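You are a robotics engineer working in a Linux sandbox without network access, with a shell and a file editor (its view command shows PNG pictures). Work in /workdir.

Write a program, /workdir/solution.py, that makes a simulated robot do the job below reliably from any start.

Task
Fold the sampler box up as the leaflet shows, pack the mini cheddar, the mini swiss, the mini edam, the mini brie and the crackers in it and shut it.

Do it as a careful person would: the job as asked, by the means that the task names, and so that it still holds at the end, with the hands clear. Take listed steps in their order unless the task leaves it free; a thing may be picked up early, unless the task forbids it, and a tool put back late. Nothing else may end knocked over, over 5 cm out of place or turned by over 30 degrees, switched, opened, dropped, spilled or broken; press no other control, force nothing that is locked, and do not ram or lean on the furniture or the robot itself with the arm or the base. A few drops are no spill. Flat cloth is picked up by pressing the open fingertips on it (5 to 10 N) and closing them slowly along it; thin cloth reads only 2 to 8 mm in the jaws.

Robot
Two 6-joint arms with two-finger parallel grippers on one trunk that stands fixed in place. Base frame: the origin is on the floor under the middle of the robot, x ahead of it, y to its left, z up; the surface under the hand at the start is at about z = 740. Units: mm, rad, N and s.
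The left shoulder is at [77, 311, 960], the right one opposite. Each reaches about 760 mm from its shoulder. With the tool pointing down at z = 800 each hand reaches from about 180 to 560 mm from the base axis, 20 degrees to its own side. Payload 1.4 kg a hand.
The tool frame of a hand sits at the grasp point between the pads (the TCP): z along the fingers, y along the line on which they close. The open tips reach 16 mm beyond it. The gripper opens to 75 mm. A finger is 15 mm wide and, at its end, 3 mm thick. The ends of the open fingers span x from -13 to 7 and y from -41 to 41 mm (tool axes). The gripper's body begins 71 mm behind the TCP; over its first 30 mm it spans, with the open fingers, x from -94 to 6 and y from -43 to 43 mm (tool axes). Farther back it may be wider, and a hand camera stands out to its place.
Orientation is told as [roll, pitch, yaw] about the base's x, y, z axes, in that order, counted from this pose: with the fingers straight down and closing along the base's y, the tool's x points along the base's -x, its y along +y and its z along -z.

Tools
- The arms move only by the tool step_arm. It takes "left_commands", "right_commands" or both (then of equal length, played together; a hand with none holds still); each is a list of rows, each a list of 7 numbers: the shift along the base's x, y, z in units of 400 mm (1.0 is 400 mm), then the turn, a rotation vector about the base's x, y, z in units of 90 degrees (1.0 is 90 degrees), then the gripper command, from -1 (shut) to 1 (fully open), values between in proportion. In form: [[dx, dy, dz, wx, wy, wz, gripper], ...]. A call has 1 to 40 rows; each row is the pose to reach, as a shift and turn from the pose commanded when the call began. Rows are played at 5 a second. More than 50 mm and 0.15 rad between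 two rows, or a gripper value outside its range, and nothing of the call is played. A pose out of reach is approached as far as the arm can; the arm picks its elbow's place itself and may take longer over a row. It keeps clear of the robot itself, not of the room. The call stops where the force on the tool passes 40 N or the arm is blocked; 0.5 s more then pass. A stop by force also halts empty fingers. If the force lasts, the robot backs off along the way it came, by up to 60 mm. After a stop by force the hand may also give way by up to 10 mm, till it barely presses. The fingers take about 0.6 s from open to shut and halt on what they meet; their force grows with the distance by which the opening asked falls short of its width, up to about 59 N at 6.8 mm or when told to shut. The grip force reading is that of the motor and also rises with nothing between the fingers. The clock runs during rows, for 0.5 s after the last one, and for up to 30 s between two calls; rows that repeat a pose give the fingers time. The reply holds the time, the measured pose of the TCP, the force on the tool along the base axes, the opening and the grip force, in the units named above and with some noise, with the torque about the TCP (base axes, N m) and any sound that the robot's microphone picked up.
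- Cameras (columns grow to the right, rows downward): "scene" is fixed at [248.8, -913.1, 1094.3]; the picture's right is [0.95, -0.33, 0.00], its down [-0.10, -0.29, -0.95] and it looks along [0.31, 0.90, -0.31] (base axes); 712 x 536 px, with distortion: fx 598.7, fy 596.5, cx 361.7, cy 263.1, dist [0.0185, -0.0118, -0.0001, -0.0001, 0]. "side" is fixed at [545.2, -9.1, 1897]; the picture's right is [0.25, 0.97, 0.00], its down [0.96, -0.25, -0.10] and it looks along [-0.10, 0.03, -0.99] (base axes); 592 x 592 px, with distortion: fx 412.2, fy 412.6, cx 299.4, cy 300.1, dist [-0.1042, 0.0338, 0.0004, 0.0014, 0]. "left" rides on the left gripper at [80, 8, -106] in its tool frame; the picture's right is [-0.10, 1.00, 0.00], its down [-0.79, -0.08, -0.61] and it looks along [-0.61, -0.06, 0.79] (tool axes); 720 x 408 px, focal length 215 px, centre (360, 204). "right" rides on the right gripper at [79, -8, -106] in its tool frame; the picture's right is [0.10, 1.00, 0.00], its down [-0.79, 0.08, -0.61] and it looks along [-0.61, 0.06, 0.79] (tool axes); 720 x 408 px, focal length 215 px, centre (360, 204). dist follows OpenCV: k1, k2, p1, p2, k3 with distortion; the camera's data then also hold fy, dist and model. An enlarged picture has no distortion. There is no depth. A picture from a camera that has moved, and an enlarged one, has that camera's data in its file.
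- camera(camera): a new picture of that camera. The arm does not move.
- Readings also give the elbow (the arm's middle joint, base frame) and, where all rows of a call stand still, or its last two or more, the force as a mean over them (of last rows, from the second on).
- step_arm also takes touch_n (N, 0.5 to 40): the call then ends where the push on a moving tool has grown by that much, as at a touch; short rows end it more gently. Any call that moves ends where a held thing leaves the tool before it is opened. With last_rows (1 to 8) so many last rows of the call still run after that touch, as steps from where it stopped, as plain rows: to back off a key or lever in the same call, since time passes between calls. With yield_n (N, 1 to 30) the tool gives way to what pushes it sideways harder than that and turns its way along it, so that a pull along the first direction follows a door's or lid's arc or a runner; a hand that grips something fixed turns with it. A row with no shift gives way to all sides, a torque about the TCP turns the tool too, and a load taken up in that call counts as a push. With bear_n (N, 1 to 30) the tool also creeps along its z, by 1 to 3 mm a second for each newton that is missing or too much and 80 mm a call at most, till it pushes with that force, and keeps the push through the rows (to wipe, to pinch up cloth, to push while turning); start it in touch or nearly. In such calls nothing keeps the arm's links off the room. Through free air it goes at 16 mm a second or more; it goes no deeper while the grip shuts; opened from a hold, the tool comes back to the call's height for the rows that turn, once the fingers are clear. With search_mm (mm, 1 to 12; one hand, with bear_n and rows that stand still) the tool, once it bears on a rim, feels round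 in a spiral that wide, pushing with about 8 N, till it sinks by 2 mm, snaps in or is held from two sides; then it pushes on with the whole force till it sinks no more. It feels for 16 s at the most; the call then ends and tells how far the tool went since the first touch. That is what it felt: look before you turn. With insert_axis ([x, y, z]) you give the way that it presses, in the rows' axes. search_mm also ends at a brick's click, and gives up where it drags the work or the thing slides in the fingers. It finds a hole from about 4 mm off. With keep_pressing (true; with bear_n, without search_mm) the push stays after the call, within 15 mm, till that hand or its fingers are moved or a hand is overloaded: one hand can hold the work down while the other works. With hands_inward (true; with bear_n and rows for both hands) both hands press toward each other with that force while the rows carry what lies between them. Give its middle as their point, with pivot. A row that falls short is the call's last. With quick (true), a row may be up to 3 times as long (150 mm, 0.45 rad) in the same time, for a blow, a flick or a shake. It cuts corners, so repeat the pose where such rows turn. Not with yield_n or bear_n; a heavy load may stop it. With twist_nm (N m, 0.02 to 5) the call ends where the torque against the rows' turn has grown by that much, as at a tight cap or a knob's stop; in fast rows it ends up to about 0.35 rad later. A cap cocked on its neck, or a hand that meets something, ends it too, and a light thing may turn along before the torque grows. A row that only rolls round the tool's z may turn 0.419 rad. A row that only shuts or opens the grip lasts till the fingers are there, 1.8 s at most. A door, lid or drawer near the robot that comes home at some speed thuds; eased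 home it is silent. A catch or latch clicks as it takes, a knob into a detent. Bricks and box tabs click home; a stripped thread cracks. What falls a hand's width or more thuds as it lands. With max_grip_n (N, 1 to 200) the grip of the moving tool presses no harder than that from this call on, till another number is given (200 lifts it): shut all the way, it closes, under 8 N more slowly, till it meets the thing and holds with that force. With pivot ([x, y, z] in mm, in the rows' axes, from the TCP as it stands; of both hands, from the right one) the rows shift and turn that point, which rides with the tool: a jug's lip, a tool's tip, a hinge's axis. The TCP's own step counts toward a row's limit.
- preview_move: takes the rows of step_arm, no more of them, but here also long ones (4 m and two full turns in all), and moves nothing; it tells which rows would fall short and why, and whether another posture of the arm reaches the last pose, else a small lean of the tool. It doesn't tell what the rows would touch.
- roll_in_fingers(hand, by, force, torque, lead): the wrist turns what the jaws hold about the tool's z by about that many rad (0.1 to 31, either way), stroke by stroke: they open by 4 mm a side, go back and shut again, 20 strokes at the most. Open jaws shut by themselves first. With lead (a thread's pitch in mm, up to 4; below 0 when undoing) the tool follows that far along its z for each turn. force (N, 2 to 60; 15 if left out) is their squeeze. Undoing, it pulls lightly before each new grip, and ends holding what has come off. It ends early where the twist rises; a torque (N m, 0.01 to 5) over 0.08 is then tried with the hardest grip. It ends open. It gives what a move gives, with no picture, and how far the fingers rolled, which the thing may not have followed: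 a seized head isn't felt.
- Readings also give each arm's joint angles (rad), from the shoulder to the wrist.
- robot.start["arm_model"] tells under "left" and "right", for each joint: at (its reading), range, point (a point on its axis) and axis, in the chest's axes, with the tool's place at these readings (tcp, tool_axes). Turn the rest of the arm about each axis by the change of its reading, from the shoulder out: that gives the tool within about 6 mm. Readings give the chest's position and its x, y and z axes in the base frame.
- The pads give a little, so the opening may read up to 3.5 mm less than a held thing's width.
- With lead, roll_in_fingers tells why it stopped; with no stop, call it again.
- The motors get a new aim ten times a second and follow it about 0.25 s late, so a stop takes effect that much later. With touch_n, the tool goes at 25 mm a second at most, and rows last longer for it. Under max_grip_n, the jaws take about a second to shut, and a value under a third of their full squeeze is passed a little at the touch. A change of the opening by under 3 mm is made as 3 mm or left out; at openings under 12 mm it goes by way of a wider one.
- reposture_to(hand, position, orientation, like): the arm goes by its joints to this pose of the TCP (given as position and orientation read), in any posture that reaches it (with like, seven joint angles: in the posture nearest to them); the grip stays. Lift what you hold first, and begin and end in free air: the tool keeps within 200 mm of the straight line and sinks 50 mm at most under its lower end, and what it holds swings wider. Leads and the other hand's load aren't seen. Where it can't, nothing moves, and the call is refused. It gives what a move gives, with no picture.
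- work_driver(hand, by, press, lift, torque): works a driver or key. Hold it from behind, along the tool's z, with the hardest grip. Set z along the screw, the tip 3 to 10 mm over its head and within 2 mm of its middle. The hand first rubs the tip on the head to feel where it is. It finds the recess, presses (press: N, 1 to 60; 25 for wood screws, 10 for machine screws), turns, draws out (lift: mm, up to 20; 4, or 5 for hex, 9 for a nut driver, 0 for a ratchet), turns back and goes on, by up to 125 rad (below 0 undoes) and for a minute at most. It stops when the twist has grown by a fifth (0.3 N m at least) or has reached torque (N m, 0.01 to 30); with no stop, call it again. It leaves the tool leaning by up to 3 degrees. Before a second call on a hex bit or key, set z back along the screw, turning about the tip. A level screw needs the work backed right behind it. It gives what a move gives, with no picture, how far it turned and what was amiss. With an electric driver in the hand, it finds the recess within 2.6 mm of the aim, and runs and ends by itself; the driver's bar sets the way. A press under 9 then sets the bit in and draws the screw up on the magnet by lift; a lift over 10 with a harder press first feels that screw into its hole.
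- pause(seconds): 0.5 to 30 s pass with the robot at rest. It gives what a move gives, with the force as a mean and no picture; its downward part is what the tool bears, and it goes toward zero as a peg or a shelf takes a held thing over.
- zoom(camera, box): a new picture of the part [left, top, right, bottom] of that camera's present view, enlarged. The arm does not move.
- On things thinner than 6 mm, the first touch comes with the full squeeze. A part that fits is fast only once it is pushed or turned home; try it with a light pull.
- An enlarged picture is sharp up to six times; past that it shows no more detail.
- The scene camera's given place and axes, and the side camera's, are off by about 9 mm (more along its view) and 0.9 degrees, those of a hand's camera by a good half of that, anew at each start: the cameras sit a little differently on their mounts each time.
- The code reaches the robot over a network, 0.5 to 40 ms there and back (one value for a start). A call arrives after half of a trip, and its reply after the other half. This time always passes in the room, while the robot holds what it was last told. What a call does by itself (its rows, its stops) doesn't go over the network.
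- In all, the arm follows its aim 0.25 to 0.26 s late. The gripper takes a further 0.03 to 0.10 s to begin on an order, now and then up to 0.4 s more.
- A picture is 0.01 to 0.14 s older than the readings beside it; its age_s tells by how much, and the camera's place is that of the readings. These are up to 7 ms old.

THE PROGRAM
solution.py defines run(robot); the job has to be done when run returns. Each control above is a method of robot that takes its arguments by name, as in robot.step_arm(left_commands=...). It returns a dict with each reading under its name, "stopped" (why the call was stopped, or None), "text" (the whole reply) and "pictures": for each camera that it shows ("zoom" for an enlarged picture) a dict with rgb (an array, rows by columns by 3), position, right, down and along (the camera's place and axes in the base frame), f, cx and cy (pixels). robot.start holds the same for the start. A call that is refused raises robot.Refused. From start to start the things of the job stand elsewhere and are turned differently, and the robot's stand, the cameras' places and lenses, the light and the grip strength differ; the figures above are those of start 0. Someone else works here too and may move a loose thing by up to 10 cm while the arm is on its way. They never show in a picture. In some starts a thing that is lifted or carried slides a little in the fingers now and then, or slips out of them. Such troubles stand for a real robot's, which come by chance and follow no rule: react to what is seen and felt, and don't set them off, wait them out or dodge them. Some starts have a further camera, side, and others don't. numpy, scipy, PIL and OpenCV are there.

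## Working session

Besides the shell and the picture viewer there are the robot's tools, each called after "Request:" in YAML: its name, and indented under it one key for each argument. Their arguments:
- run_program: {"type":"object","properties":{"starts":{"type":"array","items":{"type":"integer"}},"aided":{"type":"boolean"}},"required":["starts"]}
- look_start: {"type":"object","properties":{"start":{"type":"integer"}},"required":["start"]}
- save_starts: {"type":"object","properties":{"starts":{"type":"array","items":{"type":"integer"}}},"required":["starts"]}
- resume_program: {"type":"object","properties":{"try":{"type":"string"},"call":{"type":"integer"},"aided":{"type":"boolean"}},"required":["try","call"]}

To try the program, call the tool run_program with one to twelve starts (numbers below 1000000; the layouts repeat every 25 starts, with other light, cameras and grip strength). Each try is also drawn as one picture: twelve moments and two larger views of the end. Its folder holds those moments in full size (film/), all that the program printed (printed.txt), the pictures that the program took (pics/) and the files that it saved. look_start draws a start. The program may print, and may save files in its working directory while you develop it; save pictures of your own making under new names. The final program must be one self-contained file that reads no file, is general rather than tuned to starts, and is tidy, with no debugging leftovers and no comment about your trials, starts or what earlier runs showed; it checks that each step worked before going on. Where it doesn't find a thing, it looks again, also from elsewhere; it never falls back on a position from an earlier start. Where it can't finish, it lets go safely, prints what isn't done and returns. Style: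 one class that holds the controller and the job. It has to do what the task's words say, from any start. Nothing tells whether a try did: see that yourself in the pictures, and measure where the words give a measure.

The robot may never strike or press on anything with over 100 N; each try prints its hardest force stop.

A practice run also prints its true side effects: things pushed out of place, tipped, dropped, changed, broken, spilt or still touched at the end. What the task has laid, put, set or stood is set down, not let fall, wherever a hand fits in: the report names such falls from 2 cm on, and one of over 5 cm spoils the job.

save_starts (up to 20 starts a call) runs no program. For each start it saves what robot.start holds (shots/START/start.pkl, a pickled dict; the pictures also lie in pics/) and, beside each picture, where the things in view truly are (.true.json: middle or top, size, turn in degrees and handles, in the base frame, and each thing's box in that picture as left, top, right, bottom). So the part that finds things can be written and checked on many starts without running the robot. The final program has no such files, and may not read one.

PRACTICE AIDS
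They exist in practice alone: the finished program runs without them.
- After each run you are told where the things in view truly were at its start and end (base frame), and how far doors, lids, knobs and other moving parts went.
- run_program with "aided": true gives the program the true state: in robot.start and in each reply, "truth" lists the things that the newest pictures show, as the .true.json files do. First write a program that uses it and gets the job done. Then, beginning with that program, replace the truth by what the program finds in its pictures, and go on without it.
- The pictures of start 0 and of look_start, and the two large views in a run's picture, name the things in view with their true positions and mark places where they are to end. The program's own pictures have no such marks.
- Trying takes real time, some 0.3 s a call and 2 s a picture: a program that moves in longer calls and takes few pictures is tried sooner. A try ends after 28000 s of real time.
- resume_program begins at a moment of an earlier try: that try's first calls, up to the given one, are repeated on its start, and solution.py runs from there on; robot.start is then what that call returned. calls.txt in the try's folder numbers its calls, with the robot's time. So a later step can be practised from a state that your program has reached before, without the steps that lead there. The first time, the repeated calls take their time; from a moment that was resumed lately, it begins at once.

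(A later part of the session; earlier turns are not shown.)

```bash
cd /workdir; sed -n 1,40p dev/data.py | cut -c1-220; cat runs/118_start410/pics/013_zoom.json; grep -n "def fit_camera_to_blank" -B1 -A42 src/vision.py;  grep -n "def locate_blank" -A30 src/vision.py
```

```text
"""Recorded observations with their pictures."""
from lab import *
import json,functools
@functools.lru_cache(None)
def dataset(run):
    d=f'/workdir/runs/{run}' if '/' not in run else run
    fs=sorted(glob.glob(d+'/pics/*.json'),key=lambda f:int(os.path.basename(f).split('_')[0])); fs=[f for f in fs if 'true' not in f and not os.path.basename(f).startswith('000')]
    metas=[json.load(open(f)) for f in fs]; R=records(d+'/obs.pkl'); j=0
    for r in R:
        for s in r['shots']:
            m=s['meta']
            k=next((k for k in range(j,len(fs)) if all(np.allclose(metas[k][q],m[q],atol=.06) for q in('f','cx','cy','position')) and abs(metas[k].get('age_s',0)-m.get('age_s',0))<.0011),None)
            s['file']=None if k is None else fs[k][:-4]+'png'
            if k is not None: j=k+1
    return R
def pic(s): return {**s['meta'],'rgb':(cv2.imread(s['file'])[...,::-1]*s.get('gains',1.)).clip(0,255).astype(np.uint8)}
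def sheet(ims,cols,w,path='m.png'):
    ims=[cv2.resize(i,(w,int(w*i.shape[0]/i.shape[1])),interpolation=cv2.INTER_AREA) for i in ims]; rows=[]
    for a in range(0,len(ims),cols):
        row=ims[a:a+cols]; h=max(i.shape[0] for i in row); row=[np.pad(i,((0,h-i.shape[0]),(0,0),(0,0))) for i in row]+[np.zeros((h,w,3),np.uint8)]*(cols-len(row)); rows.append(np.hstack(row))
    cv2.imwrite('/workdir/dev/'+path,np.vstack(rows)[...,::-1])
def wire(s,place,angles,colour=(255,0,255),im=None,items={}):
    p=pic(s); im=p['rgb'] if im is None else im
    for n,(R,t) in panel_frames(place,angles).items():
        o=PANELS[n].outline; uv=project(p,s['pose'],t+np.c_[o,0*o[:,0]]@R.T)-.5
        cv2.polylines(im,[np.round(uv*16).astype(np.int32)],True,colour,1,cv2.LINE_AA,4)
    for it in items.values():
        uv=project(p,s['pose'],item_corners(it,it.place))-.5
        cv2.polylines(im,[cv2.convexHull(np.round(uv*16).astype(np.int32))],True,colour,1,cv2.LINE_AA,4)
    return im
{"position": [406.9, 288.6, 1871.7], "right": [-0.935, 0.3548, 0.0], "down": [0.3439, 0.9064, -0.2451], "along": [-0.087, -0.2292, -0.9695], "f": 873.1, "cx": 347.8, "cy": 217.3, "age_s": 0.129}92-
93:def fit_camera_to_blank(picture, pose, place):
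94-    """Camera pose from the flat blank's outline, with its information matrix; None if too little of it shows."""
95-    frame, origin = frame_at(place)
96-    points, directions = origin + FLAT_POINTS @ frame.T, FLAT_DIRECTIONS @ frame.T
97-    red = picture["rgb"][..., 0].astype(np.float32)
98-    card, table = colour_masks(picture)
99-    card = cv2.GaussianBlur(card, (0, 0), 1.0)
100-    R, t = pose
101-    for span in (25, 16, 10, 6, 3, 2, 2):
102-        uv = project(picture, (R, t), points)
103-        normal = unit(project(picture, (R, t), points + directions / 2) - uv)[:, ::-1] * [-1, 1]
104-        step = 0.5 if span > 4 else 0.25
105-        offsets, k = np.arange(-span - 2, span + 2.01, step), int(0.75 / step)
106-        lines = uv[:, None] + normal[:, None] * offsets[:, None]
107-        profile = sample(card * 120 if span > 4 else red, lines)
108-        drop = np.pad(profile[:, :-2 * k] - profile[:, 2 * k:], ((0, 0), (k, k)))
109-        score = drop * sample(table, lines + 6 * normal[:, None]) * (sample(card, lines - 3 * normal[:, None]) > 0.5)
110-        found, strength = peaks(score * np.exp(-0.5 * (offsets / span) ** 2), drop, offsets)
111-        good = (strength > 8) & in_view(picture, (R, t), points)
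112-        if good.sum() < 40:
113-            return None
114-        targets, sigma = (uv + normal * found[:, None])[good], max(0.3, span / 5)
115-
116-        def misfit(x):
117-            seen = project(picture, (turn(x[3:]) @ R, t + x[:3]), points[good])
118-            return np.sum((seen - targets) * normal[good], 1)
119-
120-        for _ in range(4):
121-            r, J = linearise(misfit, [0.1] * 3 + [1e-4] * 3)
122-            weight = 1 / (sigma ** 2 + r ** 2)
123-            information = J.T @ (J * weight[:, None])
124-            x = -np.linalg.solve(information + np.diag([1 / 25] * 3 + [1e3] * 3), J.T @ (weight * r))
125-            R, t = turn(x[3:]) @ R, t + x[:3]
126-    return SimpleNamespace(R=R, t=t, information=information, count=good.sum()) if np.median(abs(r)) < 0.5 else None
127-
128-
129-def peaks(score, value, offsets):
130-    """For each row, the offset with the best score, refined on value, and that score."""
131-    rows, j = np.arange(len(score)), np.clip(score.argmax(1), 1, len(offsets) - 2)
132-    before, here, after = value[rows, j - 1], value[rows, j], value[rows, j + 1]
133-    shift = 0.5 * (before - after) / np.minimum(before - 2 * here + after, -1e-6)
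134-    return offsets[j] + (offsets[1] - offsets[0]) * np.clip(shift, -1, 1), score[rows, j]
135-
60:def locate_blank(views, near=None, cell=5.0):
61-    """Coarse place (x, y, yaw) of the flat blank from (picture, pose) pairs, with the share that matches."""
62-    xs, ys = np.arange(-150, 1100, cell), np.arange(-800, 800, cell)
63-    ground = np.stack(np.broadcast_arrays(xs[:, None], ys[None], TABLE + CARD), -1)
64-    votes = np.zeros(ground.shape[:2], np.float32)
65-    for picture, pose in views:
66-        card, table = colour_masks(picture)
67-        votes += sample(card - table, project(picture, pose, ground)) * in_view(picture, pose, ground)
68-    votes = np.clip(votes, -1, 1)
69-    half, best = int(430 / cell), (-np.inf, None)
70-    padded = cv2.copyMakeBorder(votes, half, half, half, half, cv2.BORDER_CONSTANT, value=0)
71-    for yaw in rad(np.arange(0, 360, 2.0)) if near is None else near[2] + rad(np.arange(-12, 13, 2.0)):
72-        shape = np.zeros((2 * half + 1,) * 2, np.uint8)
73-        for panel in PANELS.values():
74-            corners = (panel.outline @ turn(UP * yaw)[:2, :2].T / cell + half)[:, ::-1]
75-            cv2.fillPoly(shape, [np.round(corners * 16).astype(np.int32)], 1, shift=4)
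76-        kernel = 2.0 * shape - cv2.dilate(shape, np.ones((13, 13), np.uint8))
77-        score = cv2.matchTemplate(padded, kernel.astype(np.float32), cv2.TM_CCORR) / np.abs(kernel).sum()
78-        i, j = np.unravel_index(score.argmax(), score.shape)
79-        best = max(best, (score[i, j], (xs[i], ys[j], yaw)), key=lambda b: b[0])
80-    return np.array(best[1]), best[0]
81-
82-
83-def colour_gains(picture, pose, place):
84-    """Factors for red, green and blue that give the flat blank its usual colour."""
85-    axes, origin = frame_at(place)
86-    points = origin + CARD * UP + (scattered(400) * [160, 420] - [80, 90]) @ axes.T[:2]
87-    colours = sample(picture["rgb"], project(picture, pose, points[None]))[in_view(picture, pose, points[None])]
88-    red, green, blue = colours.T
89-    shown = (green > 50) & (green > 1.08 * blue) & (red > 0.85 * green)
90-    return CARD_COLOUR / np.median(colours[shown], 0) if shown.sum() > 30 else 1.0
```

```bash
cd /workdir && cat dev/mklab.py && cat dev/build.py && grep -n "errors" src/*.py dev/lab.py
```

```text
"""solution.py = built program + Lab logging, in one file"""
import subprocess,re
subprocess.run(['python','/workdir/dev/build.py','/workdir/solution.py'],check=True)
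src=open('/workdir/solution.py').read(); lab=open('/workdir/dev/lab.py').read()
lab=lab[lab.index('import pickle'):lab.index('def resume(')].replace('class Lab(Job)','class Lab(SamplerBoxJob)')
open('/workdir/solution.py','w').write(src[:src.rindex('def run(robot)')]+'import os,sys\n'+lab+'def run(robot):\n    Lab(robot).go()\n')
"""Merge src/ into one file: python dev/build.py [target]"""
import re,sys
HEAD='''"""Fold the sampler box, pack the goods in it and shut it.

The program looks before each step: it fits a model of the creased card to the pictures, picks the next step that the
leaflet allows, plans it as strokes of the fingertips, plays them, and looks again to see what came of it.
Lengths are in mm, forces in N, crease angles in degrees and all other angles in rad unless named otherwise.
"""
'''
top,body=[],[]
for name in 'geometry vision rig planner strokes sight job'.split():
    s=open(f'/workdir/src/{name}.py').read()
    s=re.sub(r'^from \w+ import \*\n','',s,flags=re.M)
    parts=re.split(r'^class (?:Rig|Planner|Strokes|Sight|Job)\b.*:\n',s,flags=re.M)
    if parts[0].strip():
        if name=='strokes': top.append('# ------------------------------------------------------------------ the folds\n\n'+parts[0].strip('\n'))
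        elif name=='job': top[-1]+='\n'+parts[0].strip('\n')
        else: top.append(parts[0].strip('\n'))
    body+=[p.strip('\n') for p in parts[1:]]
s=HEAD+'\n\n\n'.join(top)+'\n\n\nclass SamplerBoxJob:\n    """The controller of both arms, and the job."""\n\n'+'\n\n'.join(body)+'\n\n\ndef run(robot):\n    SamplerBoxJob(robot).run()\n'
s=re.sub(r'^ *self\.tightest = .*\n','',s,flags=re.M).replace('self.errors = errors','errors')
compile(s,'solution','exec')
open(sys.argv[1] if len(sys.argv)>1 else '/workdir/solution.py','w').write(s); print(s.count('\n'),'lines')
src/sight.py:100:            self.errors = errors = norm(result.fun[len(scales):].reshape(-1, 6))
src/sight.py:101:            if errors.max() < 7:
src/sight.py:108:            del sightings[errors.argmax()]
dev/lab.py:55:        super().survey(); s.log('survey t=%.0f'%s.reply['time_s'],fp(s.place),'errors',len(s.errors),s.errors.max().round(1),'table',s.table[0,0])
```

```bash
cd /workdir && cat src/sight.py
```

```text
from strokes import *


class Sight(Strokes):
    # ---- calibration

    def survey(self):
        """Find the blank, and from it the joints' offsets and the cameras' true places."""
        for _ in range(4):
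            self.find_blank()
            before = self.sight_blank(self.fixed[-1])
            sightings = []
            for h in HANDS:
                for q in self.survey_postures(h):
                    with suppress(Setback):
                        self.travel(h, q, 75.0, 2)
                        sightings.append((h, self.joints(h) - self.arms[h].offset, self.sight_blank(h, close=False)))
                self.stand_by(h)
            after = self.sight_blank(self.fixed[-1])
            origin = frame_at(self.place)[1]
            if before and after and norm((origin - before.t) @ before.R - (origin - after.t) @ after.R) < 2.5:
                if self.calibrate_arms([sighting for sighting in sightings if sighting[2]]):
                    break
        else:
            raise Setback("the cameras could not be calibrated")
        for name in self.fixed:
            fit = self.sight_blank(name)
            if fit:
                self.mounts[name] = (fit.R, fit.t)
        self.find_furniture()

    def find_blank(self):
        for h in HANDS:
            self.play({h: (self.commands_for(h, self.joint_line(h, self.joints(h), self.parked(h))), 75.0)}, 1)
        self.place, match = locate_blank([self.look(name) for name in self.fixed])
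        if match < 0.5:
            self.place, match = locate_blank([self.look(name) for name in self.cameras])
        for name in self.cameras:
            self.gains[name] = self.gains.get(name, 1.0) * colour_gains(*self.look(name), self.place)
        self.find_furniture()

    def find_furniture(self):
        names = self.fixed if len(self.fixed) > 1 else self.cameras
        self.table, leaflet = locate_furniture([self.view(name) for name in names], self.place)
        self.furniture = [] if leaflet is None else leaflet_blocks(leaflet)

    def survey_postures(self, h, count=7, n=3000):
        """Varied postures from which the hand's camera sees much of the blank."""
        axes, origin = frame_at(self.place)
        side, draw = np.sign(self.arms[h].points[0][1]), partial(self.chance.uniform, size=(n, 1))
        p = vec(draw(260, 500), side * draw(-40, 260), TABLE + draw(80, 170))
        R = turn(vec(draw(-0.5, 0.5), draw(-0.5, 0.5), 0)) @ turn(draw(-3, 3) * UP) @ DOWN
        q, room = inverse(self.arms[h], p, R)
        eye = p + R @ self.mounts[h][1]
        x, y, z = np.moveaxis((origin + FLAT_POINTS[::6] @ axes.T - eye[:, None]) @ (R @ self.mounts[h][0]), -1, 0)
        seen = ((abs(x) < 1.55 * z) & (y > -0.85 * z) & (y < np.where(abs(x) < 0.8 * z, -0.05, 0.85) * z)).mean(1)
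        options = q[(room > 0.15) & (eye[:, 2] > TABLE + 130) & (seen > 0.45)]
        options = options[self.transit_room(h, options, 75.0) > 40]
        chosen = [options.mean(0)]
        for _ in range(count):
            chosen.append(options[norm((options[:, None] - np.array(chosen)) * [1.5, 1, 1, 1.3, 1.5, 0.6]).min(1).argmax()])
        return sorted(chosen[1:], key=lambda q: q[5])

    def sight_blank(self, name, close=True):
        """Where a camera must be for the flat blank to lie at its supposed place."""
        axes, origin = frame_at(self.place)
        picture, pose = self.look(name, origin + FLAT_POINTS @ axes.T if close else None, 30)
        seen, _ = locate_blank([(picture, pose)], near=self.place)
        fit = fit_camera_to_blank(picture, pose, seen)
        if fit:
            spin = axes @ frame_at(seen)[0].T
            both = np.kron(np.eye(2), spin)
            return changed(fit, R=spin @ fit.R, t=spin @ (fit.t - frame_at(seen)[1]) + origin, information=both @ fit.information @ both.T)

    def calibrate_arms(self, sightings):
        """Fit the blank's place, the joints' offsets, the stands and the cameras' mounts; odd sightings are left out."""
        origin = frame_at(self.place)[1]
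        scatter = np.diag([0.4 ** 2] * 3 + [rad(0.15) ** 2] * 3)
        scales = np.r_[40, 40, rad(4), np.tile(np.r_[rad([0.7, 1.3, 1.0, 2, 1.5, 2.5]), 3, 3, 3, rad([0.35] * 3), 7, 3, 3, rad([0.2, 0.4])], 2)]

        def unpack(x, h):
            own, foot = x[3 + 17 * HANDS.index(h):][:17], self.arms[h].points[0]
            lean = turn(vec(own[15], own[16] + STAND_LEAN, 0))
            return (changed(self.arms[h], offset=own[:6], stand=(lean, foot + own[12:15] - lean @ foot)),
                    (turn(own[9:12]) @ self.mounts[h][0], self.mounts[h][1] + own[6:9]))

        def misfit(scaled):
            x, out = scaled * scales, [scaled]
            spin, models = turn(UP * x[2]), {h: unpack(x, h) for h in HANDS}
            for (h, q, fit), root in zip(sightings, roots):
                arm, (R, t) = models[h]
                p, tool = forward(arm, q + arm.offset)[:2]
                seen = spin @ (fit.t - origin) + origin + x[:3] * LEVEL
                out.append(root @ np.r_[p + tool @ t - seen, turn_of(tool @ R @ (spin @ fit.R).T)])
            return np.concatenate(out)

        while all(sum(sighting[0] == h for sighting in sightings) >= 4 for h in HANDS):
            roots = [np.linalg.cholesky(np.linalg.inv(scatter + 4 * np.linalg.inv(fit.information))).T for _, _, fit in sightings]
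            result = least_squares(misfit, np.zeros(len(scales)), loss="soft_l1", f_scale=2.0)
            self.errors = errors = norm(result.fun[len(scales):].reshape(-1, 6))
            if errors.max() < 7:
                x = result.x * scales
                self.place = self.place + x[:3]
                for h in HANDS:
                    self.arms[h], self.mounts[h] = unpack(x, h)
                    self.stands[h] = self.arms[h].stand
                return True
            del sightings[errors.argmax()]
        return False

    # ---- watching

    def view(self, name, points=None):
        picture, pose = self.look(name, points)
        return changed(study(picture, pose, norm(pose[1] - frame_at(self.place)[1])), loose=name in HANDS)

    def view_of_goods(self, name, weight=1.0, points=None):
        view = self.view(name, points)
        balls = [hand_balls(*self.pose(h), self.gap(h)) if h == name else arm_balls(self.arms[h], self.joints(h)) for h in HANDS]
        hidden = hidden_by(view, [np.concatenate(part) for part in zip(*balls)], self.furniture)
        return SimpleNamespace(picture=view.picture, pose=view.pose, goods=item_evidence(view, self.frames(), hidden),
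                               box=silhouette(view, self.frames()), weight=weight)

    def box_corners(self, margin=25.0):
        points = np.vstack([t + np.c_[PANELS[name].outline, np.zeros(len(PANELS[name].outline))] @ R.T for name, (R, t) in self.frames().items()])
        return np.vstack([points + margin * shift for shift in (AHEAD, -AHEAD, ACROSS, -ACROSS, UP)])

    def is_shut(self):
        return min(self.angles["back"], self.angles["lid"]) > 84

    def observe(self):
        """Stand by and see where the box and the goods are, and how far each crease is folded."""
        self.stand_by()
        self.find_box()
        for name, spot in self.packed.items():
            self.items[name] = changed(self.items[name], place=placed_on(self.place, spot))
        if self.angles["lid"] < 20 or not self.packed:
            self.find_goods()

    def find_box(self):
        for _ in range(3):
            guess, views = self.place, [self.view(name, self.box_corners()) for name in self.cameras]
            self.place, self.angles = meaning(track_box(views, state_of(guess, self.angles)))
            if norm(self.place - guess) < 20:
                break
        rolled = self.angles["top"] + self.angles["inner"] > 165
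        self.latched = self.angles["front"] > 80 and (self.latched or self.clicked or rolled)
        if self.latched:
            self.angles.update(dict.fromkeys(("front", *EARS[:2]), 90.0), top=80.0, inner=100.0)
            self.angles.update({side: np.clip(self.angles[side], 86, 90) for side in SIDES})

    def outlooks(self):
        """More and more views of the table: first from where the cameras are, then from a hand that goes looking."""
        tray = self.spot("base", *np.array(list(product((-120, 120), (-120, 120), (0, 50)))).T[..., None])
        yield [self.view_of_goods(name, 1.0, points) for name in self.fixed for points in (None, tray)[:1 + bool(self.packed)]]
        yield [self.view_of_goods(h, 0.4) for h in HANDS]
        for h, bearing in product(HANDS, (-25, 50)):
            foot = self.arms[h].points[0]
            heading = bearing * np.sign(foot[1])
            point = foot * LEVEL + 370 * turn(UP * rad(heading))[:, 0] + (TABLE + 215) * UP
            self.travel(h, inverse(self.arms[h], point, hand_axes(ACROSS, pitch=20, skew=heading))[0], 75.0, 1)
            yield [self.view_of_goods(name, 0.7) for name in (h, *self.fixed)]

    def find_goods(self):
        """Look till each item is clearly seen, or nothing speaks against its being where it was."""
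        def is_sure(item):
            return item.score > (0 if item.name in self.items and norm(item.place - self.items[item.name].place) < 6 else 0.8)

        views, self.close_views = self.close_views, []
        for more in self.outlooks():
            views += more
            found = locate_items(views, self.items, self.packed, self.table)
            if len(found) == len(ITEMS) and all(name in self.packed or is_sure(item) for name, item in found.items()):
                break
        self.items = found
        self.packed = {name: seen_from(self.place, item.place) for name, item in found.items() if name in self.packed and self.is_inside(item.place)}
        self.stand_by()

    def note(self, name, place):
        """An item has been put to a place."""
        self.items[name] = changed(self.items[name], place=place)
        if self.is_inside(place):
            self.packed[name] = seen_from(self.place, place)

    def confirm(self, h, tip, name=None):
        """See with a hand's own camera that its work is in place, and correct the arm's model by the little that it seems off."""
        if name:
            old, views = self.items[name], [self.view_of_goods(h)]
            near = fit_item(views, old, 0)
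            pivot, shift, spin = frame_at(old.place)[1], (near.place - old.place) * LEVEL, (near.place - old.place) * UP
            if near.score < max(0.25, fit_shapes(views, name, old.place).score - 0.15) or norm(shift) > 14:
                self.close_views = views
                raise Moved(f"the {name} has moved")
        else:
            pivot, (shift, spin, match) = tip, fit_to_box(self.view(h), state_of(self.place, self.angles), tip, self.chance)
            if match < 0.15 or norm(shift) > 10:
                raise Moved("the box has moved")
            shift, spin = shift / 2, spin / 2
        back, (R, t) = turn(-spin), self.arms[h].stand
        self.arms[h].stand = (back @ R, back @ (t - shift - pivot) + pivot)
```

```bash
cd /workdir && cat dev/lab.py && grep -n "def fit_camera_to_blank" -A48 src/vision.py && grep -n "def locate_blank" -A40 src/vision.py && ls runs/118_start410 runs/118_start410/pics | head -80
```

```text
import os,sys
os.environ.setdefault('OMP_NUM_THREADS','1'); os.environ.setdefault('OPENBLAS_NUM_THREADS','1')
sys.path.insert(0,os.environ.get('SRC','/workdir/src'))
from job import *
import pickle,time,glob,traceback
cv2.setNumThreads(1)
np.set_printoptions(precision=1,suppress=True,linewidth=220)
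TRUE={'front wall':'front','wall top':'top','inner wall':'inner','back wall':'back','lid':'lid','lid flap':'flap',
 'right side':'side+','left side':'side-','right front ear':'front ear+','left front ear':'front ear-','right back ear':'back ear+','left back ear':'back ear-','right lid wing':'wing+','left lid wing':'wing-'}
SH={n:n.replace('front ear','fe').replace('back ear','be').replace('side','s').replace('wing','w') for n in CREASES}
def fa(a): return ' '.join(f'{SH[n]}={v:.0f}' for n,v in a.items() if abs(v)>2.5)
def fp(p): return f'({p[0]:.0f},{p[1]:.0f},{np.degrees(p[2])%360:.0f})'
def fs(o): return f"{o.hand[0]}{o.margin:.1f} "+','.join(f"{k[:3]}={np.round(v).astype(int)}".replace(' ','_') for k,v in o.pick.items())
def brief(t): return re.sub(r'stopped in |the |hand is |force on the tool passed its limit at | hand|arm was |[;(] ?(the readings|the comm|hand on).*','',t)[:60]
def slim(items): return {n:(i.place,int(i.height>23),i.score) for n,i in items.items()}
def fat(items): return {n:changed(SHAPES[n][v[1]],place=v[0],score=v[2]) if isinstance(v,tuple) else changed(SHAPES[n][0],place=v,score=1.) for n,v in items.items()}
class Lab(Job):
    aided=True; stop_after=None; rich=True
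    def __init__(s,robot,state=None):
        s.clicked=s.latched=False; s.packed={}; s.seen=None; s.told={}; s.truth={}; s.calls=0; s.shots=[]; s.notes=[]; s.cpu=0
        if state:
            s.__dict__.update(pickle.load(open(state,'rb'))); s.robot=robot
            s.items={n:p if hasattr(p,'place') else changed(SHAPES[n][0],place=p,score=1.) for n,p in s.items.items()}
            if not hasattr(s,'close_views'): s.close_views=[]
            if not hasattr(s,'berth'): s.berth=15.
            if 'left_position' in robot.start: s.reply=robot.start
        else: super().__init__(robot)
    def log(s,*a):
        with open('log.txt','a') as f: print(*a,file=f)
    def call(s,name,**a):
        try: r=super().call(name,**a)
        finally: s.calls+=1
        for t in r.get('truth') or []: s.truth[t['name'].replace('sampler box ','')]=t
        for l in r['text'].split('\n'):
            if 'heard' in l: s.notes.append(f'[{s.calls} {l[:40]}]')
        if r.get('stopped'): s.notes.append(f"[{s.calls} STOP {brief(r['stopped'])}]")
        if name=='preview_move' and 'short' in r['text']: s.notes.append(f"[{s.calls} {r['text'][:170]}]")
        if name=='step_arm':
            with open('moves.pkl','ab') as f: pickle.dump(dict(n=s.calls,t=r['time_s'],place=s.place,**{h:dict(cmd=s.command[h].copy(),q=s.read_joints(h),F=np.array(r[h+'_contact_force']),T=np.array(r[h+'_torque']),pose=s.pose(h),grip=r[h+'_finger_force'],gap=s.gap(h),push=s.pushes[h].copy(),trim=s.trim[h].copy()) for h in HANDS}),f)
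        return r
    def look(s,name,points=None,margin=12):
        pic,pose=super().look(name,points,margin)
        s.shots.append(dict(n=s.calls,cam=name,zoom=points is not None,pose=pose,gains=s.gains.get(name,1.),meta={k:v for k,v in pic.items() if k!='rgb'})); return pic,pose
    def save(s):
        pickle.dump({k:v for k,v in s.__dict__.items() if k not in('robot','close_views','stop_after','rich','aided','around','watch','names','cams','chunk','span')},open(f'state{s.calls}.pkl','wb'))
    def mine(s,t):
        R,d,a=s.bias; return np.r_[R@np.array(t['centre'][:2])+d,rad(t['yaw'])+a]
    def true_state(s):
        T=s.truth; box=s.mine(T['sampler box']) if 'sampler box' in T else None
        return box,{TRUE[n]:t['now'] for n,t in T.items() if n in TRUE and 'now' in t},{n.split()[-1]:s.mine(t) for n,t in T.items() if n.split()[-1] in ITEMS and 'goal' not in n}
    def record(s,kind,**more):
        with open('obs.pkl','ab') as f: pickle.dump(dict(kind=kind,shots=s.shots,place=s.place,angles=dict(s.angles),items=slim(s.items),packed=dict(s.packed),truth=s.true_state() if s.truth else None,raw=s.truth,
            balls=[arm_balls(s.arms[h],s.joints(h)) for h in HANDS],hands=[hand_balls(*s.pose(h),s.gap(h)) for h in HANDS],table=s.table,furniture=s.furniture,**more),f)
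    def survey(s):
        super().survey(); s.log('survey t=%.0f'%s.reply['time_s'],fp(s.place),'errors',len(s.errors),s.errors.max().round(1),'table',s.table[0,0])
        if s.truth:
            T=s.truth['sampler box']; a=wrapped(s.place[2]-rad(T['yaw'])); R=turn(UP*a)[:2,:2]; s.bias=(R,s.place[:2]-R@np.array(T['centre'][:2]),a)
    def find_box(s):
        s.shots=[]; s.truth={}; guess=(s.place,dict(s.angles)); super().find_box()
        s.record('observe',guess=guess); moved=s.place-guess[0]; moved[2]=np.degrees(wrapped(moved[2]))
        news={n:v for n,v in s.angles.items() if abs(v-s.told.get(n,0))>4}; s.told.update(news); wrong=[]
        if s.truth:
            box,a,_=s.true_state(); mine={**s.angles,'inner':s.angles['inner']+s.angles['top']}
            if 'inner' in a: a['inner']=a['inner']+a['top'] if 'top' in a else mine['inner']
            wrong=[f'TRUE {SH[n]}={v:.0f}' for n,v in a.items() if n!='top' and abs(v-mine[n])>6]
            if box is not None and norm(box[:2]-s.place[:2])>3: wrong.append('TRUE '+fp(box))
        s.log('   ->',*([fp(s.place),'off',moved] if np.abs(moved).max()>2.5 else []),*[f'{SH[n]}={v:.0f}' for n,v in news.items()],*wrong,*s.notes); s.notes=[]
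    def find_goods(s):
        s.shots=[]; s.truth={}; old=dict(s.items); super().find_goods(); out=[]
        s.record('goods',old=slim(old))
        if len(s.shots)>4: out.append(f'{len(s.shots)} views')
        out+=[f'{n} lost' for n in ITEMS if n not in s.items]+[f'{n} off {norm((p.place-old[n].place)[:2]):.0f}' for n,p in s.items.items() if n in old and norm((p.place-old[n].place)[:2])>7]+[f'{n} on edge' for n,p in s.items.items() if p.height>23]
        if s.truth:
            for n,p in s.true_state()[2].items():
                k=len(ITEMS[n].turns); e=(s.items[n].place if n in s.items else p)-p; e[2]=np.degrees(wrapped(k*e[2])/k)
                if norm(e[:2])>6 or abs(e[2])>9: out.append(f'WRONG {n} {e}')
            out+=[f"{n} tilt {t['tilt']}" for n,t in s.truth.items() if t.get('tilt',0)>2.5 and n not in TRUE]
        if out: s.log('     goods:',*out)
    def confirm(s,h,tip,item=None):
        s.shots=[]; s.truth={}; p0,R0=s.pose(h); q=s.joints(h)
        try: super().confirm(h,tip,item)
        finally:
            p,R=s.pose(h); d=p+R@R0.T@(tip-p0)-tip; s.record('confirm',item=item,h=h,tip=tip,q=q,stand=s.stands[h],d=d,spin=turn_of(R@R0.T))
            if norm(d)>3.5: s.notes.append(f'[fix {h[0]} {d.round()}]'.replace('.',''))
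    def follow(s,strokes,*a,**k):
        super().follow(strokes,*a,**k); h=next(iter(strokes))
        if sys._getframe(1).f_code.co_name=='grasp': s.notes.append(f"{s.opening[h]:.1f}/{s.gap(h):.1f}/{s.reply[h+'_finger_force']:.1f}")
        if sys._getframe(1).f_code.co_name=='roll' and len(strokes[h])==4 and k.get('patience')==0: s.notes.append('REPASS')
        if sys._getframe(1).f_code.co_name=='lift' and len(strokes[h])>5: s.notes.append(f'nip:{s.gap(h):.0f}')
    def approach(s,stroke):
        try: super().approach(stroke)
        finally:
            m=norm(s.miss(stroke.hand,stroke.keys[1]))
            if m>3: s.notes.append(f'[settle {m:.0f}]')
    def attempt(s,label,plan,action,*a,**k):
        s.log(f'@{s.mark} t={s.reply["time_s"]:.0f} {label} {plan.score:.1f}',' | '.join(fs(o) for o in plan.strokes))
        super().attempt(label,plan,action,*a,**k)
    def retreat(s):
        s.log('   SETBACK',s.calls,brief(str(sys.exc_info()[1])),'/'.join(f.name for f in traceback.extract_tb(sys.exc_info()[2]) if f.name not in('loop','work','advance','attempt')),*s.notes); s.notes=[]
        p,R=s.pose(s.working); pts=p+110*np.vstack([np.eye(3),-np.eye(3)])*[1,1,.6]
        if not isinstance(sys.exc_info()[1],Moved) and p[2]<TABLE+200: cv2.imwrite(f'sb{s.calls}.jpg',np.vstack([np.hstack([cv2.resize(s.look(n,None if n in HANDS else pts)[0]['rgb'],(600,400)) for n in row]) for row in (s.fixed,HANDS)]).clip(0,255).astype(np.uint8)[...,::-1])
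        super().retreat()
    def work(s):
        s.mark=s.calls; s.save()
        if s.stop_after and s.stop_after(s): return False
        return super().work()
    def go(s):
        try:
            if s.place is None: s.survey()
            s.loop()
        except Exception as e: s.log('END',traceback.format_exc()[-700:] if not isinstance(e,(Stuck,Setback)) else repr(e))
        s.log('end t=%.0f calls=%d cpu=%.0f mb=%.0f'%(s.reply['time_s'],s.calls,time.process_time(),__import__('resource').getrusage(0).ru_maxrss/1e3))
def resume(robot,cls=Lab):
    st=robot.start; S=os.getcwd().split('_')[-1]
    if 'arm_model' in st and st.get('time_s',1)<.01: return cls(robot)
    for f in sorted(glob.glob(f'/workdir/runs/*_{S}/state*.pkl'),key=os.path.getmtime)[::-1]:
        d=pickle.load(open(f,'rb')); r=d['reply']
        if 'mounts' in d and 'fixed' in d and isinstance(d['fixed'],list) and -.1<st['time_s']-r['time_s']<1.5 and ('left_position' not in st or np.abs(np.r_[r['left_position'],r['right_position']]-np.r_[st['left_position'],st['right_position']]).max()<1.5):
            return cls(robot,f)
    raise SystemExit('no state')
def offline(path,cls=Lab):
    class R: pass
    r=R(); r.start={}; return cls(r,path)
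def records(path):
    out=[]
    with open(path,'rb') as f:
        while True:
            try: out.append(pickle.load(f))
            except EOFError: return out
class Watch(Lab):
    """Pictures and truth after each follow() of the named methods."""
    watch=(); chunk=2; cams=('scene',); around=None; names=None
    def peek(s,tag,k=None,h=None):
        s.truth={}
        c=s.around(s) if s.around else s.spot('base',0,0); pts=c+s.span*np.vstack([np.eye(3),-np.eye(3)])*[1,1,.5]
        for name in s.cams: pic,_=s.look(name,pts); cv2.imwrite(f'w{s.calls:04d}_{name}.png',pic['rgb'][...,::-1])
        s.look('side',pts)
        box,a,_=s.true_state(); A=frame_at(s.place)[0]; m=s.miss(h,k)@A if k else ''
        d='' if box is None else np.r_[((box-s.place)*LEVEL)@A[:,:2],np.degrees(wrapped(box[2]-s.place[2]))]
        s.log('    ',s.calls,tag,fa({n:v for n,v in a.items() if s.names is None or n in s.names}),'box',d,'miss',m,'F',np.array(s.reply[h+'_contact_force'])@A,'gap %.1f/%.0f'%(s.gap(h),s.reply[h+'_finger_force']),*s.notes); s.notes=[]
    span=130
    def follow(s,strokes,hold=0,*a,**o):
        names=[f.name for f in traceback.extract_stack()]
        if names[-2] not in s.watch: return super().follow(strokes,hold,*a,**o)
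        n=max(map(len,strokes.values()))
        for i in range(0,n,s.chunk):
            part={h:k[i:i+s.chunk] or k[-1:] for h,k in strokes.items()}; h=next(iter(part))
            try: super().follow(part,hold*(i+s.chunk>=n),*a,**o)
            finally: s.peek('want '+fa({n:float(np.squeeze(v)) for n,v in part[h][-1].angles.items()})+' |',part[h][-1],h)
93:def fit_camera_to_blank(picture, pose, place):
94-    """Camera pose from the flat blank's outline, with its information matrix; None if too little of it shows."""
95-    frame, origin = frame_at(place)
96-    points, directions = origin + FLAT_POINTS @ frame.T, FLAT_DIRECTIONS @ frame.T
97-    red = picture["rgb"][..., 0].astype(np.float32)
98-    card, table = colour_masks(picture)
99-    card = cv2.GaussianBlur(card, (0, 0), 1.0)
100-    R, t = pose
101-    for span in (25, 16, 10, 6, 3, 2, 2):
102-        uv = project(picture, (R, t), points)
103-        normal = unit(project(picture, (R, t), points + directions / 2) - uv)[:, ::-1] * [-1, 1]
104-        step = 0.5 if span > 4 else 0.25
105-        offsets, k = np.arange(-span - 2, span + 2.01, step), int(0.75 / step)
106-        lines = uv[:, None] + normal[:, None] * offsets[:, None]
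107-        profile = sample(card * 120 if span > 4 else red, lines)
108-        drop = np.pad(profile[:, :-2 * k] - profile[:, 2 * k:], ((0, 0), (k, k)))
109-        score = drop * sample(table, lines + 6 * normal[:, None]) * (sample(card, lines - 3 * normal[:, None]) > 0.5)
110-        found, strength = peaks(score * np.exp(-0.5 * (offsets / span) ** 2), drop, offsets)
111-        good = (strength > 8) & in_view(picture, (R, t), points)
112-        if good.sum() < 40:
113-            return None
114-        targets, sigma = (uv + normal * found[:, None])[good], max(0.3, span / 5)
115-
116-        def misfit(x):
117-            seen = project(picture, (turn(x[3:]) @ R, t + x[:3]), points[good])
118-            return np.sum((seen - targets) * normal[good], 1)
119-
120-        for _ in range(4):
121-            r, J = linearise(misfit, [0.1] * 3 + [1e-4] * 3)
122-            weight = 1 / (sigma ** 2 + r ** 2)
123-            information = J.T @ (J * weight[:, None])
124-            x = -np.linalg.solve(information + np.diag([1 / 25] * 3 + [1e3] * 3), J.T @ (weight * r))
125-            R, t = turn(x[3:]) @ R, t + x[:3]
126-    return SimpleNamespace(R=R, t=t, information=information, count=good.sum()) if np.median(abs(r)) < 0.5 else None
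127-
128-
129-def peaks(score, value, offsets):
130-    """For each row, the offset with the best score, refined on value, and that score."""
131-    rows, j = np.arange(len(score)), np.clip(score.argmax(1), 1, len(offsets) - 2)
132-    before, here, after = value[rows, j - 1], value[rows, j], value[rows, j + 1]
133-    shift = 0.5 * (before - after) / np.minimum(before - 2 * here + after, -1e-6)
134-    return offsets[j] + (offsets[1] - offsets[0]) * np.clip(shift, -1, 1), score[rows, j]
135-
136-
137-def linearise(function, steps):
138-    value = function(np.zeros(len(steps)))
139-    return value, np.array([(function(e * h) - value) / h for e, h in zip(np.eye(len(steps)), steps)]).T
140-
141-
60:def locate_blank(views, near=None, cell=5.0):
61-    """Coarse place (x, y, yaw) of the flat blank from (picture, pose) pairs, with the share that matches."""
62-    xs, ys = np.arange(-150, 1100, cell), np.arange(-800, 800, cell)
63-    ground = np.stack(np.broadcast_arrays(xs[:, None], ys[None], TABLE + CARD), -1)
64-    votes = np.zeros(ground.shape[:2], np.float32)
65-    for picture, pose in views:
66-        card, table = colour_masks(picture)
67-        votes += sample(card - table, project(picture, pose, ground)) * in_view(picture, pose, ground)
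68-    votes = np.clip(votes, -1, 1)
69-    half, best = int(430 / cell), (-np.inf, None)
70-    padded = cv2.copyMakeBorder(votes, half, half, half, half, cv2.BORDER_CONSTANT, value=0)
71-    for yaw in rad(np.arange(0, 360, 2.0)) if near is None else near[2] + rad(np.arange(-12, 13, 2.0)):
72-        shape = np.zeros((2 * half + 1,) * 2, np.uint8)
73-        for panel in PANELS.values():
74-            corners = (panel.outline @ turn(UP * yaw)[:2, :2].T / cell + half)[:, ::-1]
75-            cv2.fillPoly(shape, [np.round(corners * 16).astype(np.int32)], 1, shift=4)
76-        kernel = 2.0 * shape - cv2.dilate(shape, np.ones((13, 13), np.uint8))
77-        score = cv2.matchTemplate(padded, kernel.astype(np.float32), cv2.TM_CCORR) / np.abs(kernel).sum()
78-        i, j = np.unravel_index(score.argmax(), score.shape)
79-        best = max(best, (score[i, j], (xs[i], ys[j], yaw)), key=lambda b: b[0])
80-    return np.array(best[1]), best[0]
81-
82-
83-def colour_gains(picture, pose, place):
84-    """Factors for red, green and blue that give the flat blank its usual colour."""
85-    axes, origin = frame_at(place)
86-    points = origin + CARD * UP + (scattered(400) * [160, 420] - [80, 90]) @ axes.T[:2]
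87-    colours = sample(picture["rgb"], project(picture, pose, points[None]))[in_view(picture, pose, points[None])]
88-    red, green, blue = colours.T
89-    shown = (green > 50) & (green > 1.08 * blue) & (red > 0.85 * green)
90-    return CARD_COLOUR / np.median(colours[shown], 0) if shown.sum() > 30 else 1.0
91-
92-
93-def fit_camera_to_blank(picture, pose, place):
94-    """Camera pose from the flat blank's outline, with its information matrix; None if too little of it shows."""
95-    frame, origin = frame_at(place)
96-    points, directions = origin + FLAT_POINTS @ frame.T, FLAT_DIRECTIONS @ frame.T
97-    red = picture["rgb"][..., 0].astype(np.float32)
98-    card, table = colour_masks(picture)
99-    card = cv2.GaussianBlur(card, (0, 0), 1.0)
100-    R, t = pose
runs/118_start410:
calls.txt
film
film.png
log.txt
moves.pkl
pics
printed.txt
solution.py

runs/118_start410/pics:
000_left.json
000_left.png
000_right.json
000_right.png
000_scene.json
000_scene.png
000_side.json
000_side.png
005_scene.json
005_scene.png
006_side.json
006_side.png
007_scene.json
007_scene.png
008_right.json
008_right.png
009_left.json
009_left.png
010_side.json
010_side.png
011_scene.json
011_scene.png
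012_side.json
012_side.png
013_zoom.json
013_zoom.png
017_left.json
017_left.png
020_left.json
020_left.png
024_left.json
024_left.png
027_left.json
027_left.png
031_left.json
031_left.png
034_left.json
034_left.png
038_left.json
038_left.png
044_right.json
044_right.png
047_right.json
047_right.png
051_right.json
051_right.png
054_right.json
054_right.png
058_right.json
058_right.png
061_right.json
061_right.png
065_right.json
065_right.png
068_zoom.json
068_zoom.png
074_scene.json
074_scene.png
075_side.json
075_side.png
076_scene.json
076_scene.png
077_right.json
077_right.png
078_left.json
078_left.png
079_side.json
079_side.png
080_scene.json
```

View /workdir/runs/118_start410/pics/013_zoom.png

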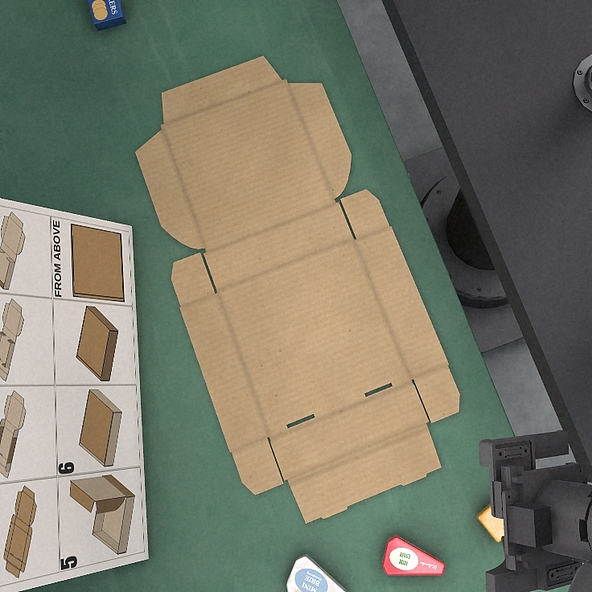

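```bash
cd /workdir && sed -n 1,140p src/rig.py && cat runs/118_start410/pics/013_zoom.json && cat runs/118_start410/pics/017_left.json && head -30 runs/118_start410/calls.txt
```

```text
from vision import *


class Rig:
    def __init__(self, robot):
        self.robot, self.reply = robot, robot.start
        chest, models = np.array(robot.start["chest position"]), robot.start["arm_model"]
        self.nominal, self.arms = ({h: arm_from(models[h], chest) for h in HANDS} for _ in range(2))
        self.command = {h: self.read_joints(h) for h in HANDS}
        self.opening = {h: self.gap(h) for h in HANDS}
        self.pushes, self.trim, self.leads = ({h: np.zeros(6) for h in HANDS} for _ in range(3))
        self.bands, self.adrift = dict.fromkeys(HANDS, BAND), set()
        self.stands = {h: self.arms[h].stand for h in HANDS}
        self.cameras, self.mounts, self.gains = robot.start["pictures"], {}, {}
        for name, picture in self.cameras.items():
            R, t = camera_of(picture)
            p, tool = self.read_pose(name) if name in HANDS else (np.zeros(3), np.eye(3))
            self.mounts[name] = (tool.T @ R, tool.T @ (t - p))
        self.fixed = [name for name in self.cameras if name not in HANDS]
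        self.place, self.angles = None, dict.fromkeys(CREASES, 0.0)
        self.table, self.furniture, self.items, self.packed, self.close_views = None, [], {}, {}, []
        self.carrying, self.working, self.latched, self.clicked = None, HANDS[0], False, False
        self.tried, self.shunned, self.chance, self.berth = {}, [], np.random.default_rng(0), 15.0

    # ---- readings

    def read_pose(self, h):
        return np.array(self.reply[h + "_position"]), Rotation.from_euler("xyz", self.reply[h + "_orientation"]).as_matrix() @ DOWN

    def read_joints(self, h):
        """The read joint angles, refined by the read tool pose."""
        (p, R), q = self.read_pose(h), np.array(self.reply[h + "_joint angles"])[JOINTS]
        here, axes_here, points, axes = forward(self.nominal[h], q)
        J = np.vstack([np.cross(axes, here - points).T, 130 * axes.T])
        return q + np.linalg.solve(J.T @ J + 150 ** 2 * np.eye(6), J.T @ np.r_[p - here, 130 * turn_of(R @ axes_here.T)])

    def joints(self, h):
        """The true joint angles: the read ones with their offsets, flex and play."""
        q = self.read_joints(h)
        lag = self.command[h] - q
        load = GAIN * (lag - np.clip(lag, -1.5 * BAND, 1.5 * BAND))
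        return q + self.arms[h].offset + FLEX_PER_NM * (gravity_torque(self.arms[h], q) - load) - PLAY * np.tanh(2 * lag / BAND)

    def pose(self, h):
        return forward(self.arms[h], self.joints(h))[:2]

    def gap(self, h):
        return self.reply[h + "_finger_gap"]

    def squeeze(self, h):
        return self.reply[h + "_finger_force"]

    def miss(self, h, k):
        p, R = self.pose(h)
        return p + R @ k.offset - k.tip

    def camera_pose(self, name):
        (p, tool), (R, t) = self.pose(name) if name in HANDS else (np.zeros(3), np.eye(3)), self.mounts[name]
        return tool @ R, p + tool @ t

    def look(self, name, points=None, margin=12):
        """A picture and its camera's pose; with points, an enlarged one that frames them."""
        pose = self.camera_pose(name)
        if points is None:
            picture = self.call("camera", camera=name)["pictures"][name]
        else:
            size = np.array(self.cameras[name]["rgb"].shape[1::-1], float)
            uv = project(self.cameras[name], pose, np.asarray(points))
            low, high = np.clip(uv.min(0) - margin, 0, size), np.clip(uv.max(0) + margin, 0, size)
            half = size * np.clip(((high - low) / size).max(), 1 / 6, 1) / 2
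            centre = np.clip((low + high) / 2, half, size - half)
            picture = self.call("zoom", camera=name, box=[int(v) for v in np.r_[centre - half, centre + half]])["pictures"]["zoom"]
        return {**picture, "rgb": (picture["rgb"] * self.gains.get(name, 1.0)).astype(np.float32)}, pose

    # ---- control

    def call(self, name, **arguments):
        try:
            reply = getattr(self.robot, name)(**arguments)
        except self.robot.Refused as refusal:
            raise Setback(str(refusal)) from refusal
        if "left_position" in reply:
            self.reply = reply
        self.clicked |= bool(re.search("heard.*click", reply["text"]))
        return reply

    def has_lost_load(self):
        if self.carrying and self.squeeze(self.working) < 1:
            self.call("pause", seconds=0.7)
        return bool(self.carrying) and self.squeeze(self.working) < 1

    def anchor(self, h, q):
        """After a stop the robot's commanded pose is known only roughly; this sets it afresh, to a posture."""
        p, R = forward(self.nominal[h], q)[:2]
        self.call("reposture_to", hand=h, position=p.tolist(), orientation=Rotation.from_matrix(R @ DOWN).as_euler("xyz").tolist(),
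                  like=np.insert(q, 2, 0).tolist())
        self.command[h] = q
        self.adrift.discard(h)

    def commands_for(self, h, path, pushes=None):
        """Joint commands that lead the true joints along path against friction and give the pushes."""
        arm, here = self.arms[h], self.joints(h)
        weight = gravity_torque(arm, path)
        leads = []
        for q in path:
            moving = np.abs(q - here) > rad(0.08)
            self.leads[h] = np.where(moving, np.sign(q - here), 0.7 * self.leads[h])
            here = np.where(moving, q, here)
            leads.append(self.leads[h])
        commands = (path - arm.offset - FLEX_PER_NM * weight + self.trim[h]
                    + np.array(leads) * (self.bands[h] + BAND_PER_NM * np.abs(weight) + PLAY)
                    + (0 if pushes is None else push_offsets(arm, path, pushes)))
        commands[:-1] += HURRY * np.diff(path, axis=0)
        return np.clip(commands, arm.range[:, 0] + 0.01, arm.range[:, 1] - 0.01)

    def learn(self, h, before, most=7.0, unloaded=False):
        """Take from the last move what the joints need beyond their friction, up to a force of most (N)."""
        arm, q = self.arms[h], self.read_joints(h)
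        band = self.bands[h] + BAND_PER_NM * np.abs(gravity_torque(arm, q))
        stretch = 1 + GAIN * FLEX_PER_NM
        drive = self.command[h] - q - (push_offsets(arm, q, self.pushes[h]) + self.trim[h]) / stretch
        way = np.sign(self.leads[h]) * ((q - before) * self.leads[h] > rad(0.15))
        surplus = np.where(way != 0, drive - way * band, drive - np.clip(drive, -band, band))
        if unloaded:
            self.bands[h] = np.clip(self.bands[h] + 0.15 * way * surplus, 0.5 * BAND, 2 * BAND)
        p, _, points, axes = forward(arm, q)
        limit = most * norm(np.cross(axes, p - points)) / 1000 / GAIN + rad(0.5)
        self.trim[h] = np.clip(self.trim[h] + 0.75 * stretch * surplus, -limit, limit)

    def play(self, plans, hold=0, **options):
        """Play {hand: (joint commands, openings)} in step, with hold more rows at the end."""
        count = max(len(q) for q, _ in plans.values())
        todo = {h: np.c_[q, np.broadcast_to(gaps, len(q))][np.minimum(np.arange(count + hold), len(q) - 1)]
                for h, (q, gaps) in plans.items()}
        for _ in range(30):
            todo, arguments = self.split_rows(todo), {}
            for h, rows in todo.items():
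                (p0, R0), (p, R) = (forward(self.nominal[h], q)[:2] for q in (self.command[h], rows[:40, :6]))
                arguments[h + "_commands"] = np.c_[(p - p0) / 400, running_turns(R @ R0.T) / (np.pi / 2),
                                                   np.clip(rows[:40, 6] / 37.5 - 1, -1, 1)].tolist()
{"position": [406.9, 288.6, 1871.7], "right": [-0.935, 0.3548, 0.0], "down": [0.3439, 0.9064, -0.2451], "along": [-0.087, -0.2292, -0.9695], "f": 873.1, "cx": 347.8, "cy": 217.3, "age_s": 0.129}{"position": [406.9, 228.4, 963.5], "right": [0.5684, -0.8171, 0.096], "down": [-0.8198, -0.5527, 0.1502], "along": [-0.0696, -0.164, -0.984], "f": 215.4, "cx": 360.0, "cy": 204.0, "age_s": 0.122}1 0.1 s preview_move
2 2.4 s step_arm
3 2.4 s preview_move
4 4.5 s step_arm
5 4.6 s camera
6 4.6 s camera
7 5.0 s camera
8 5.0 s camera
9 5.0 s camera
10 5.1 s camera
11 5.1 s camera
12 5.2 s camera
13 5.5 s zoom
14 5.6 s preview_move
15 10.7 s step_arm
16 10.8 s camera
17 10.8 s preview_move
18 13.6 s step_arm
19 13.6 s camera
20 13.7 s preview_move
21 16.8 s step_arm
22 16.9 s camera
23 17.0 s preview_move
24 21.3 s step_arm
25 21.3 s camera
26 21.4 s preview_move
27 24.6 s step_arm
28 24.6 s camera
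29 24.7 s preview_move
30 28.8 s step_arm
```

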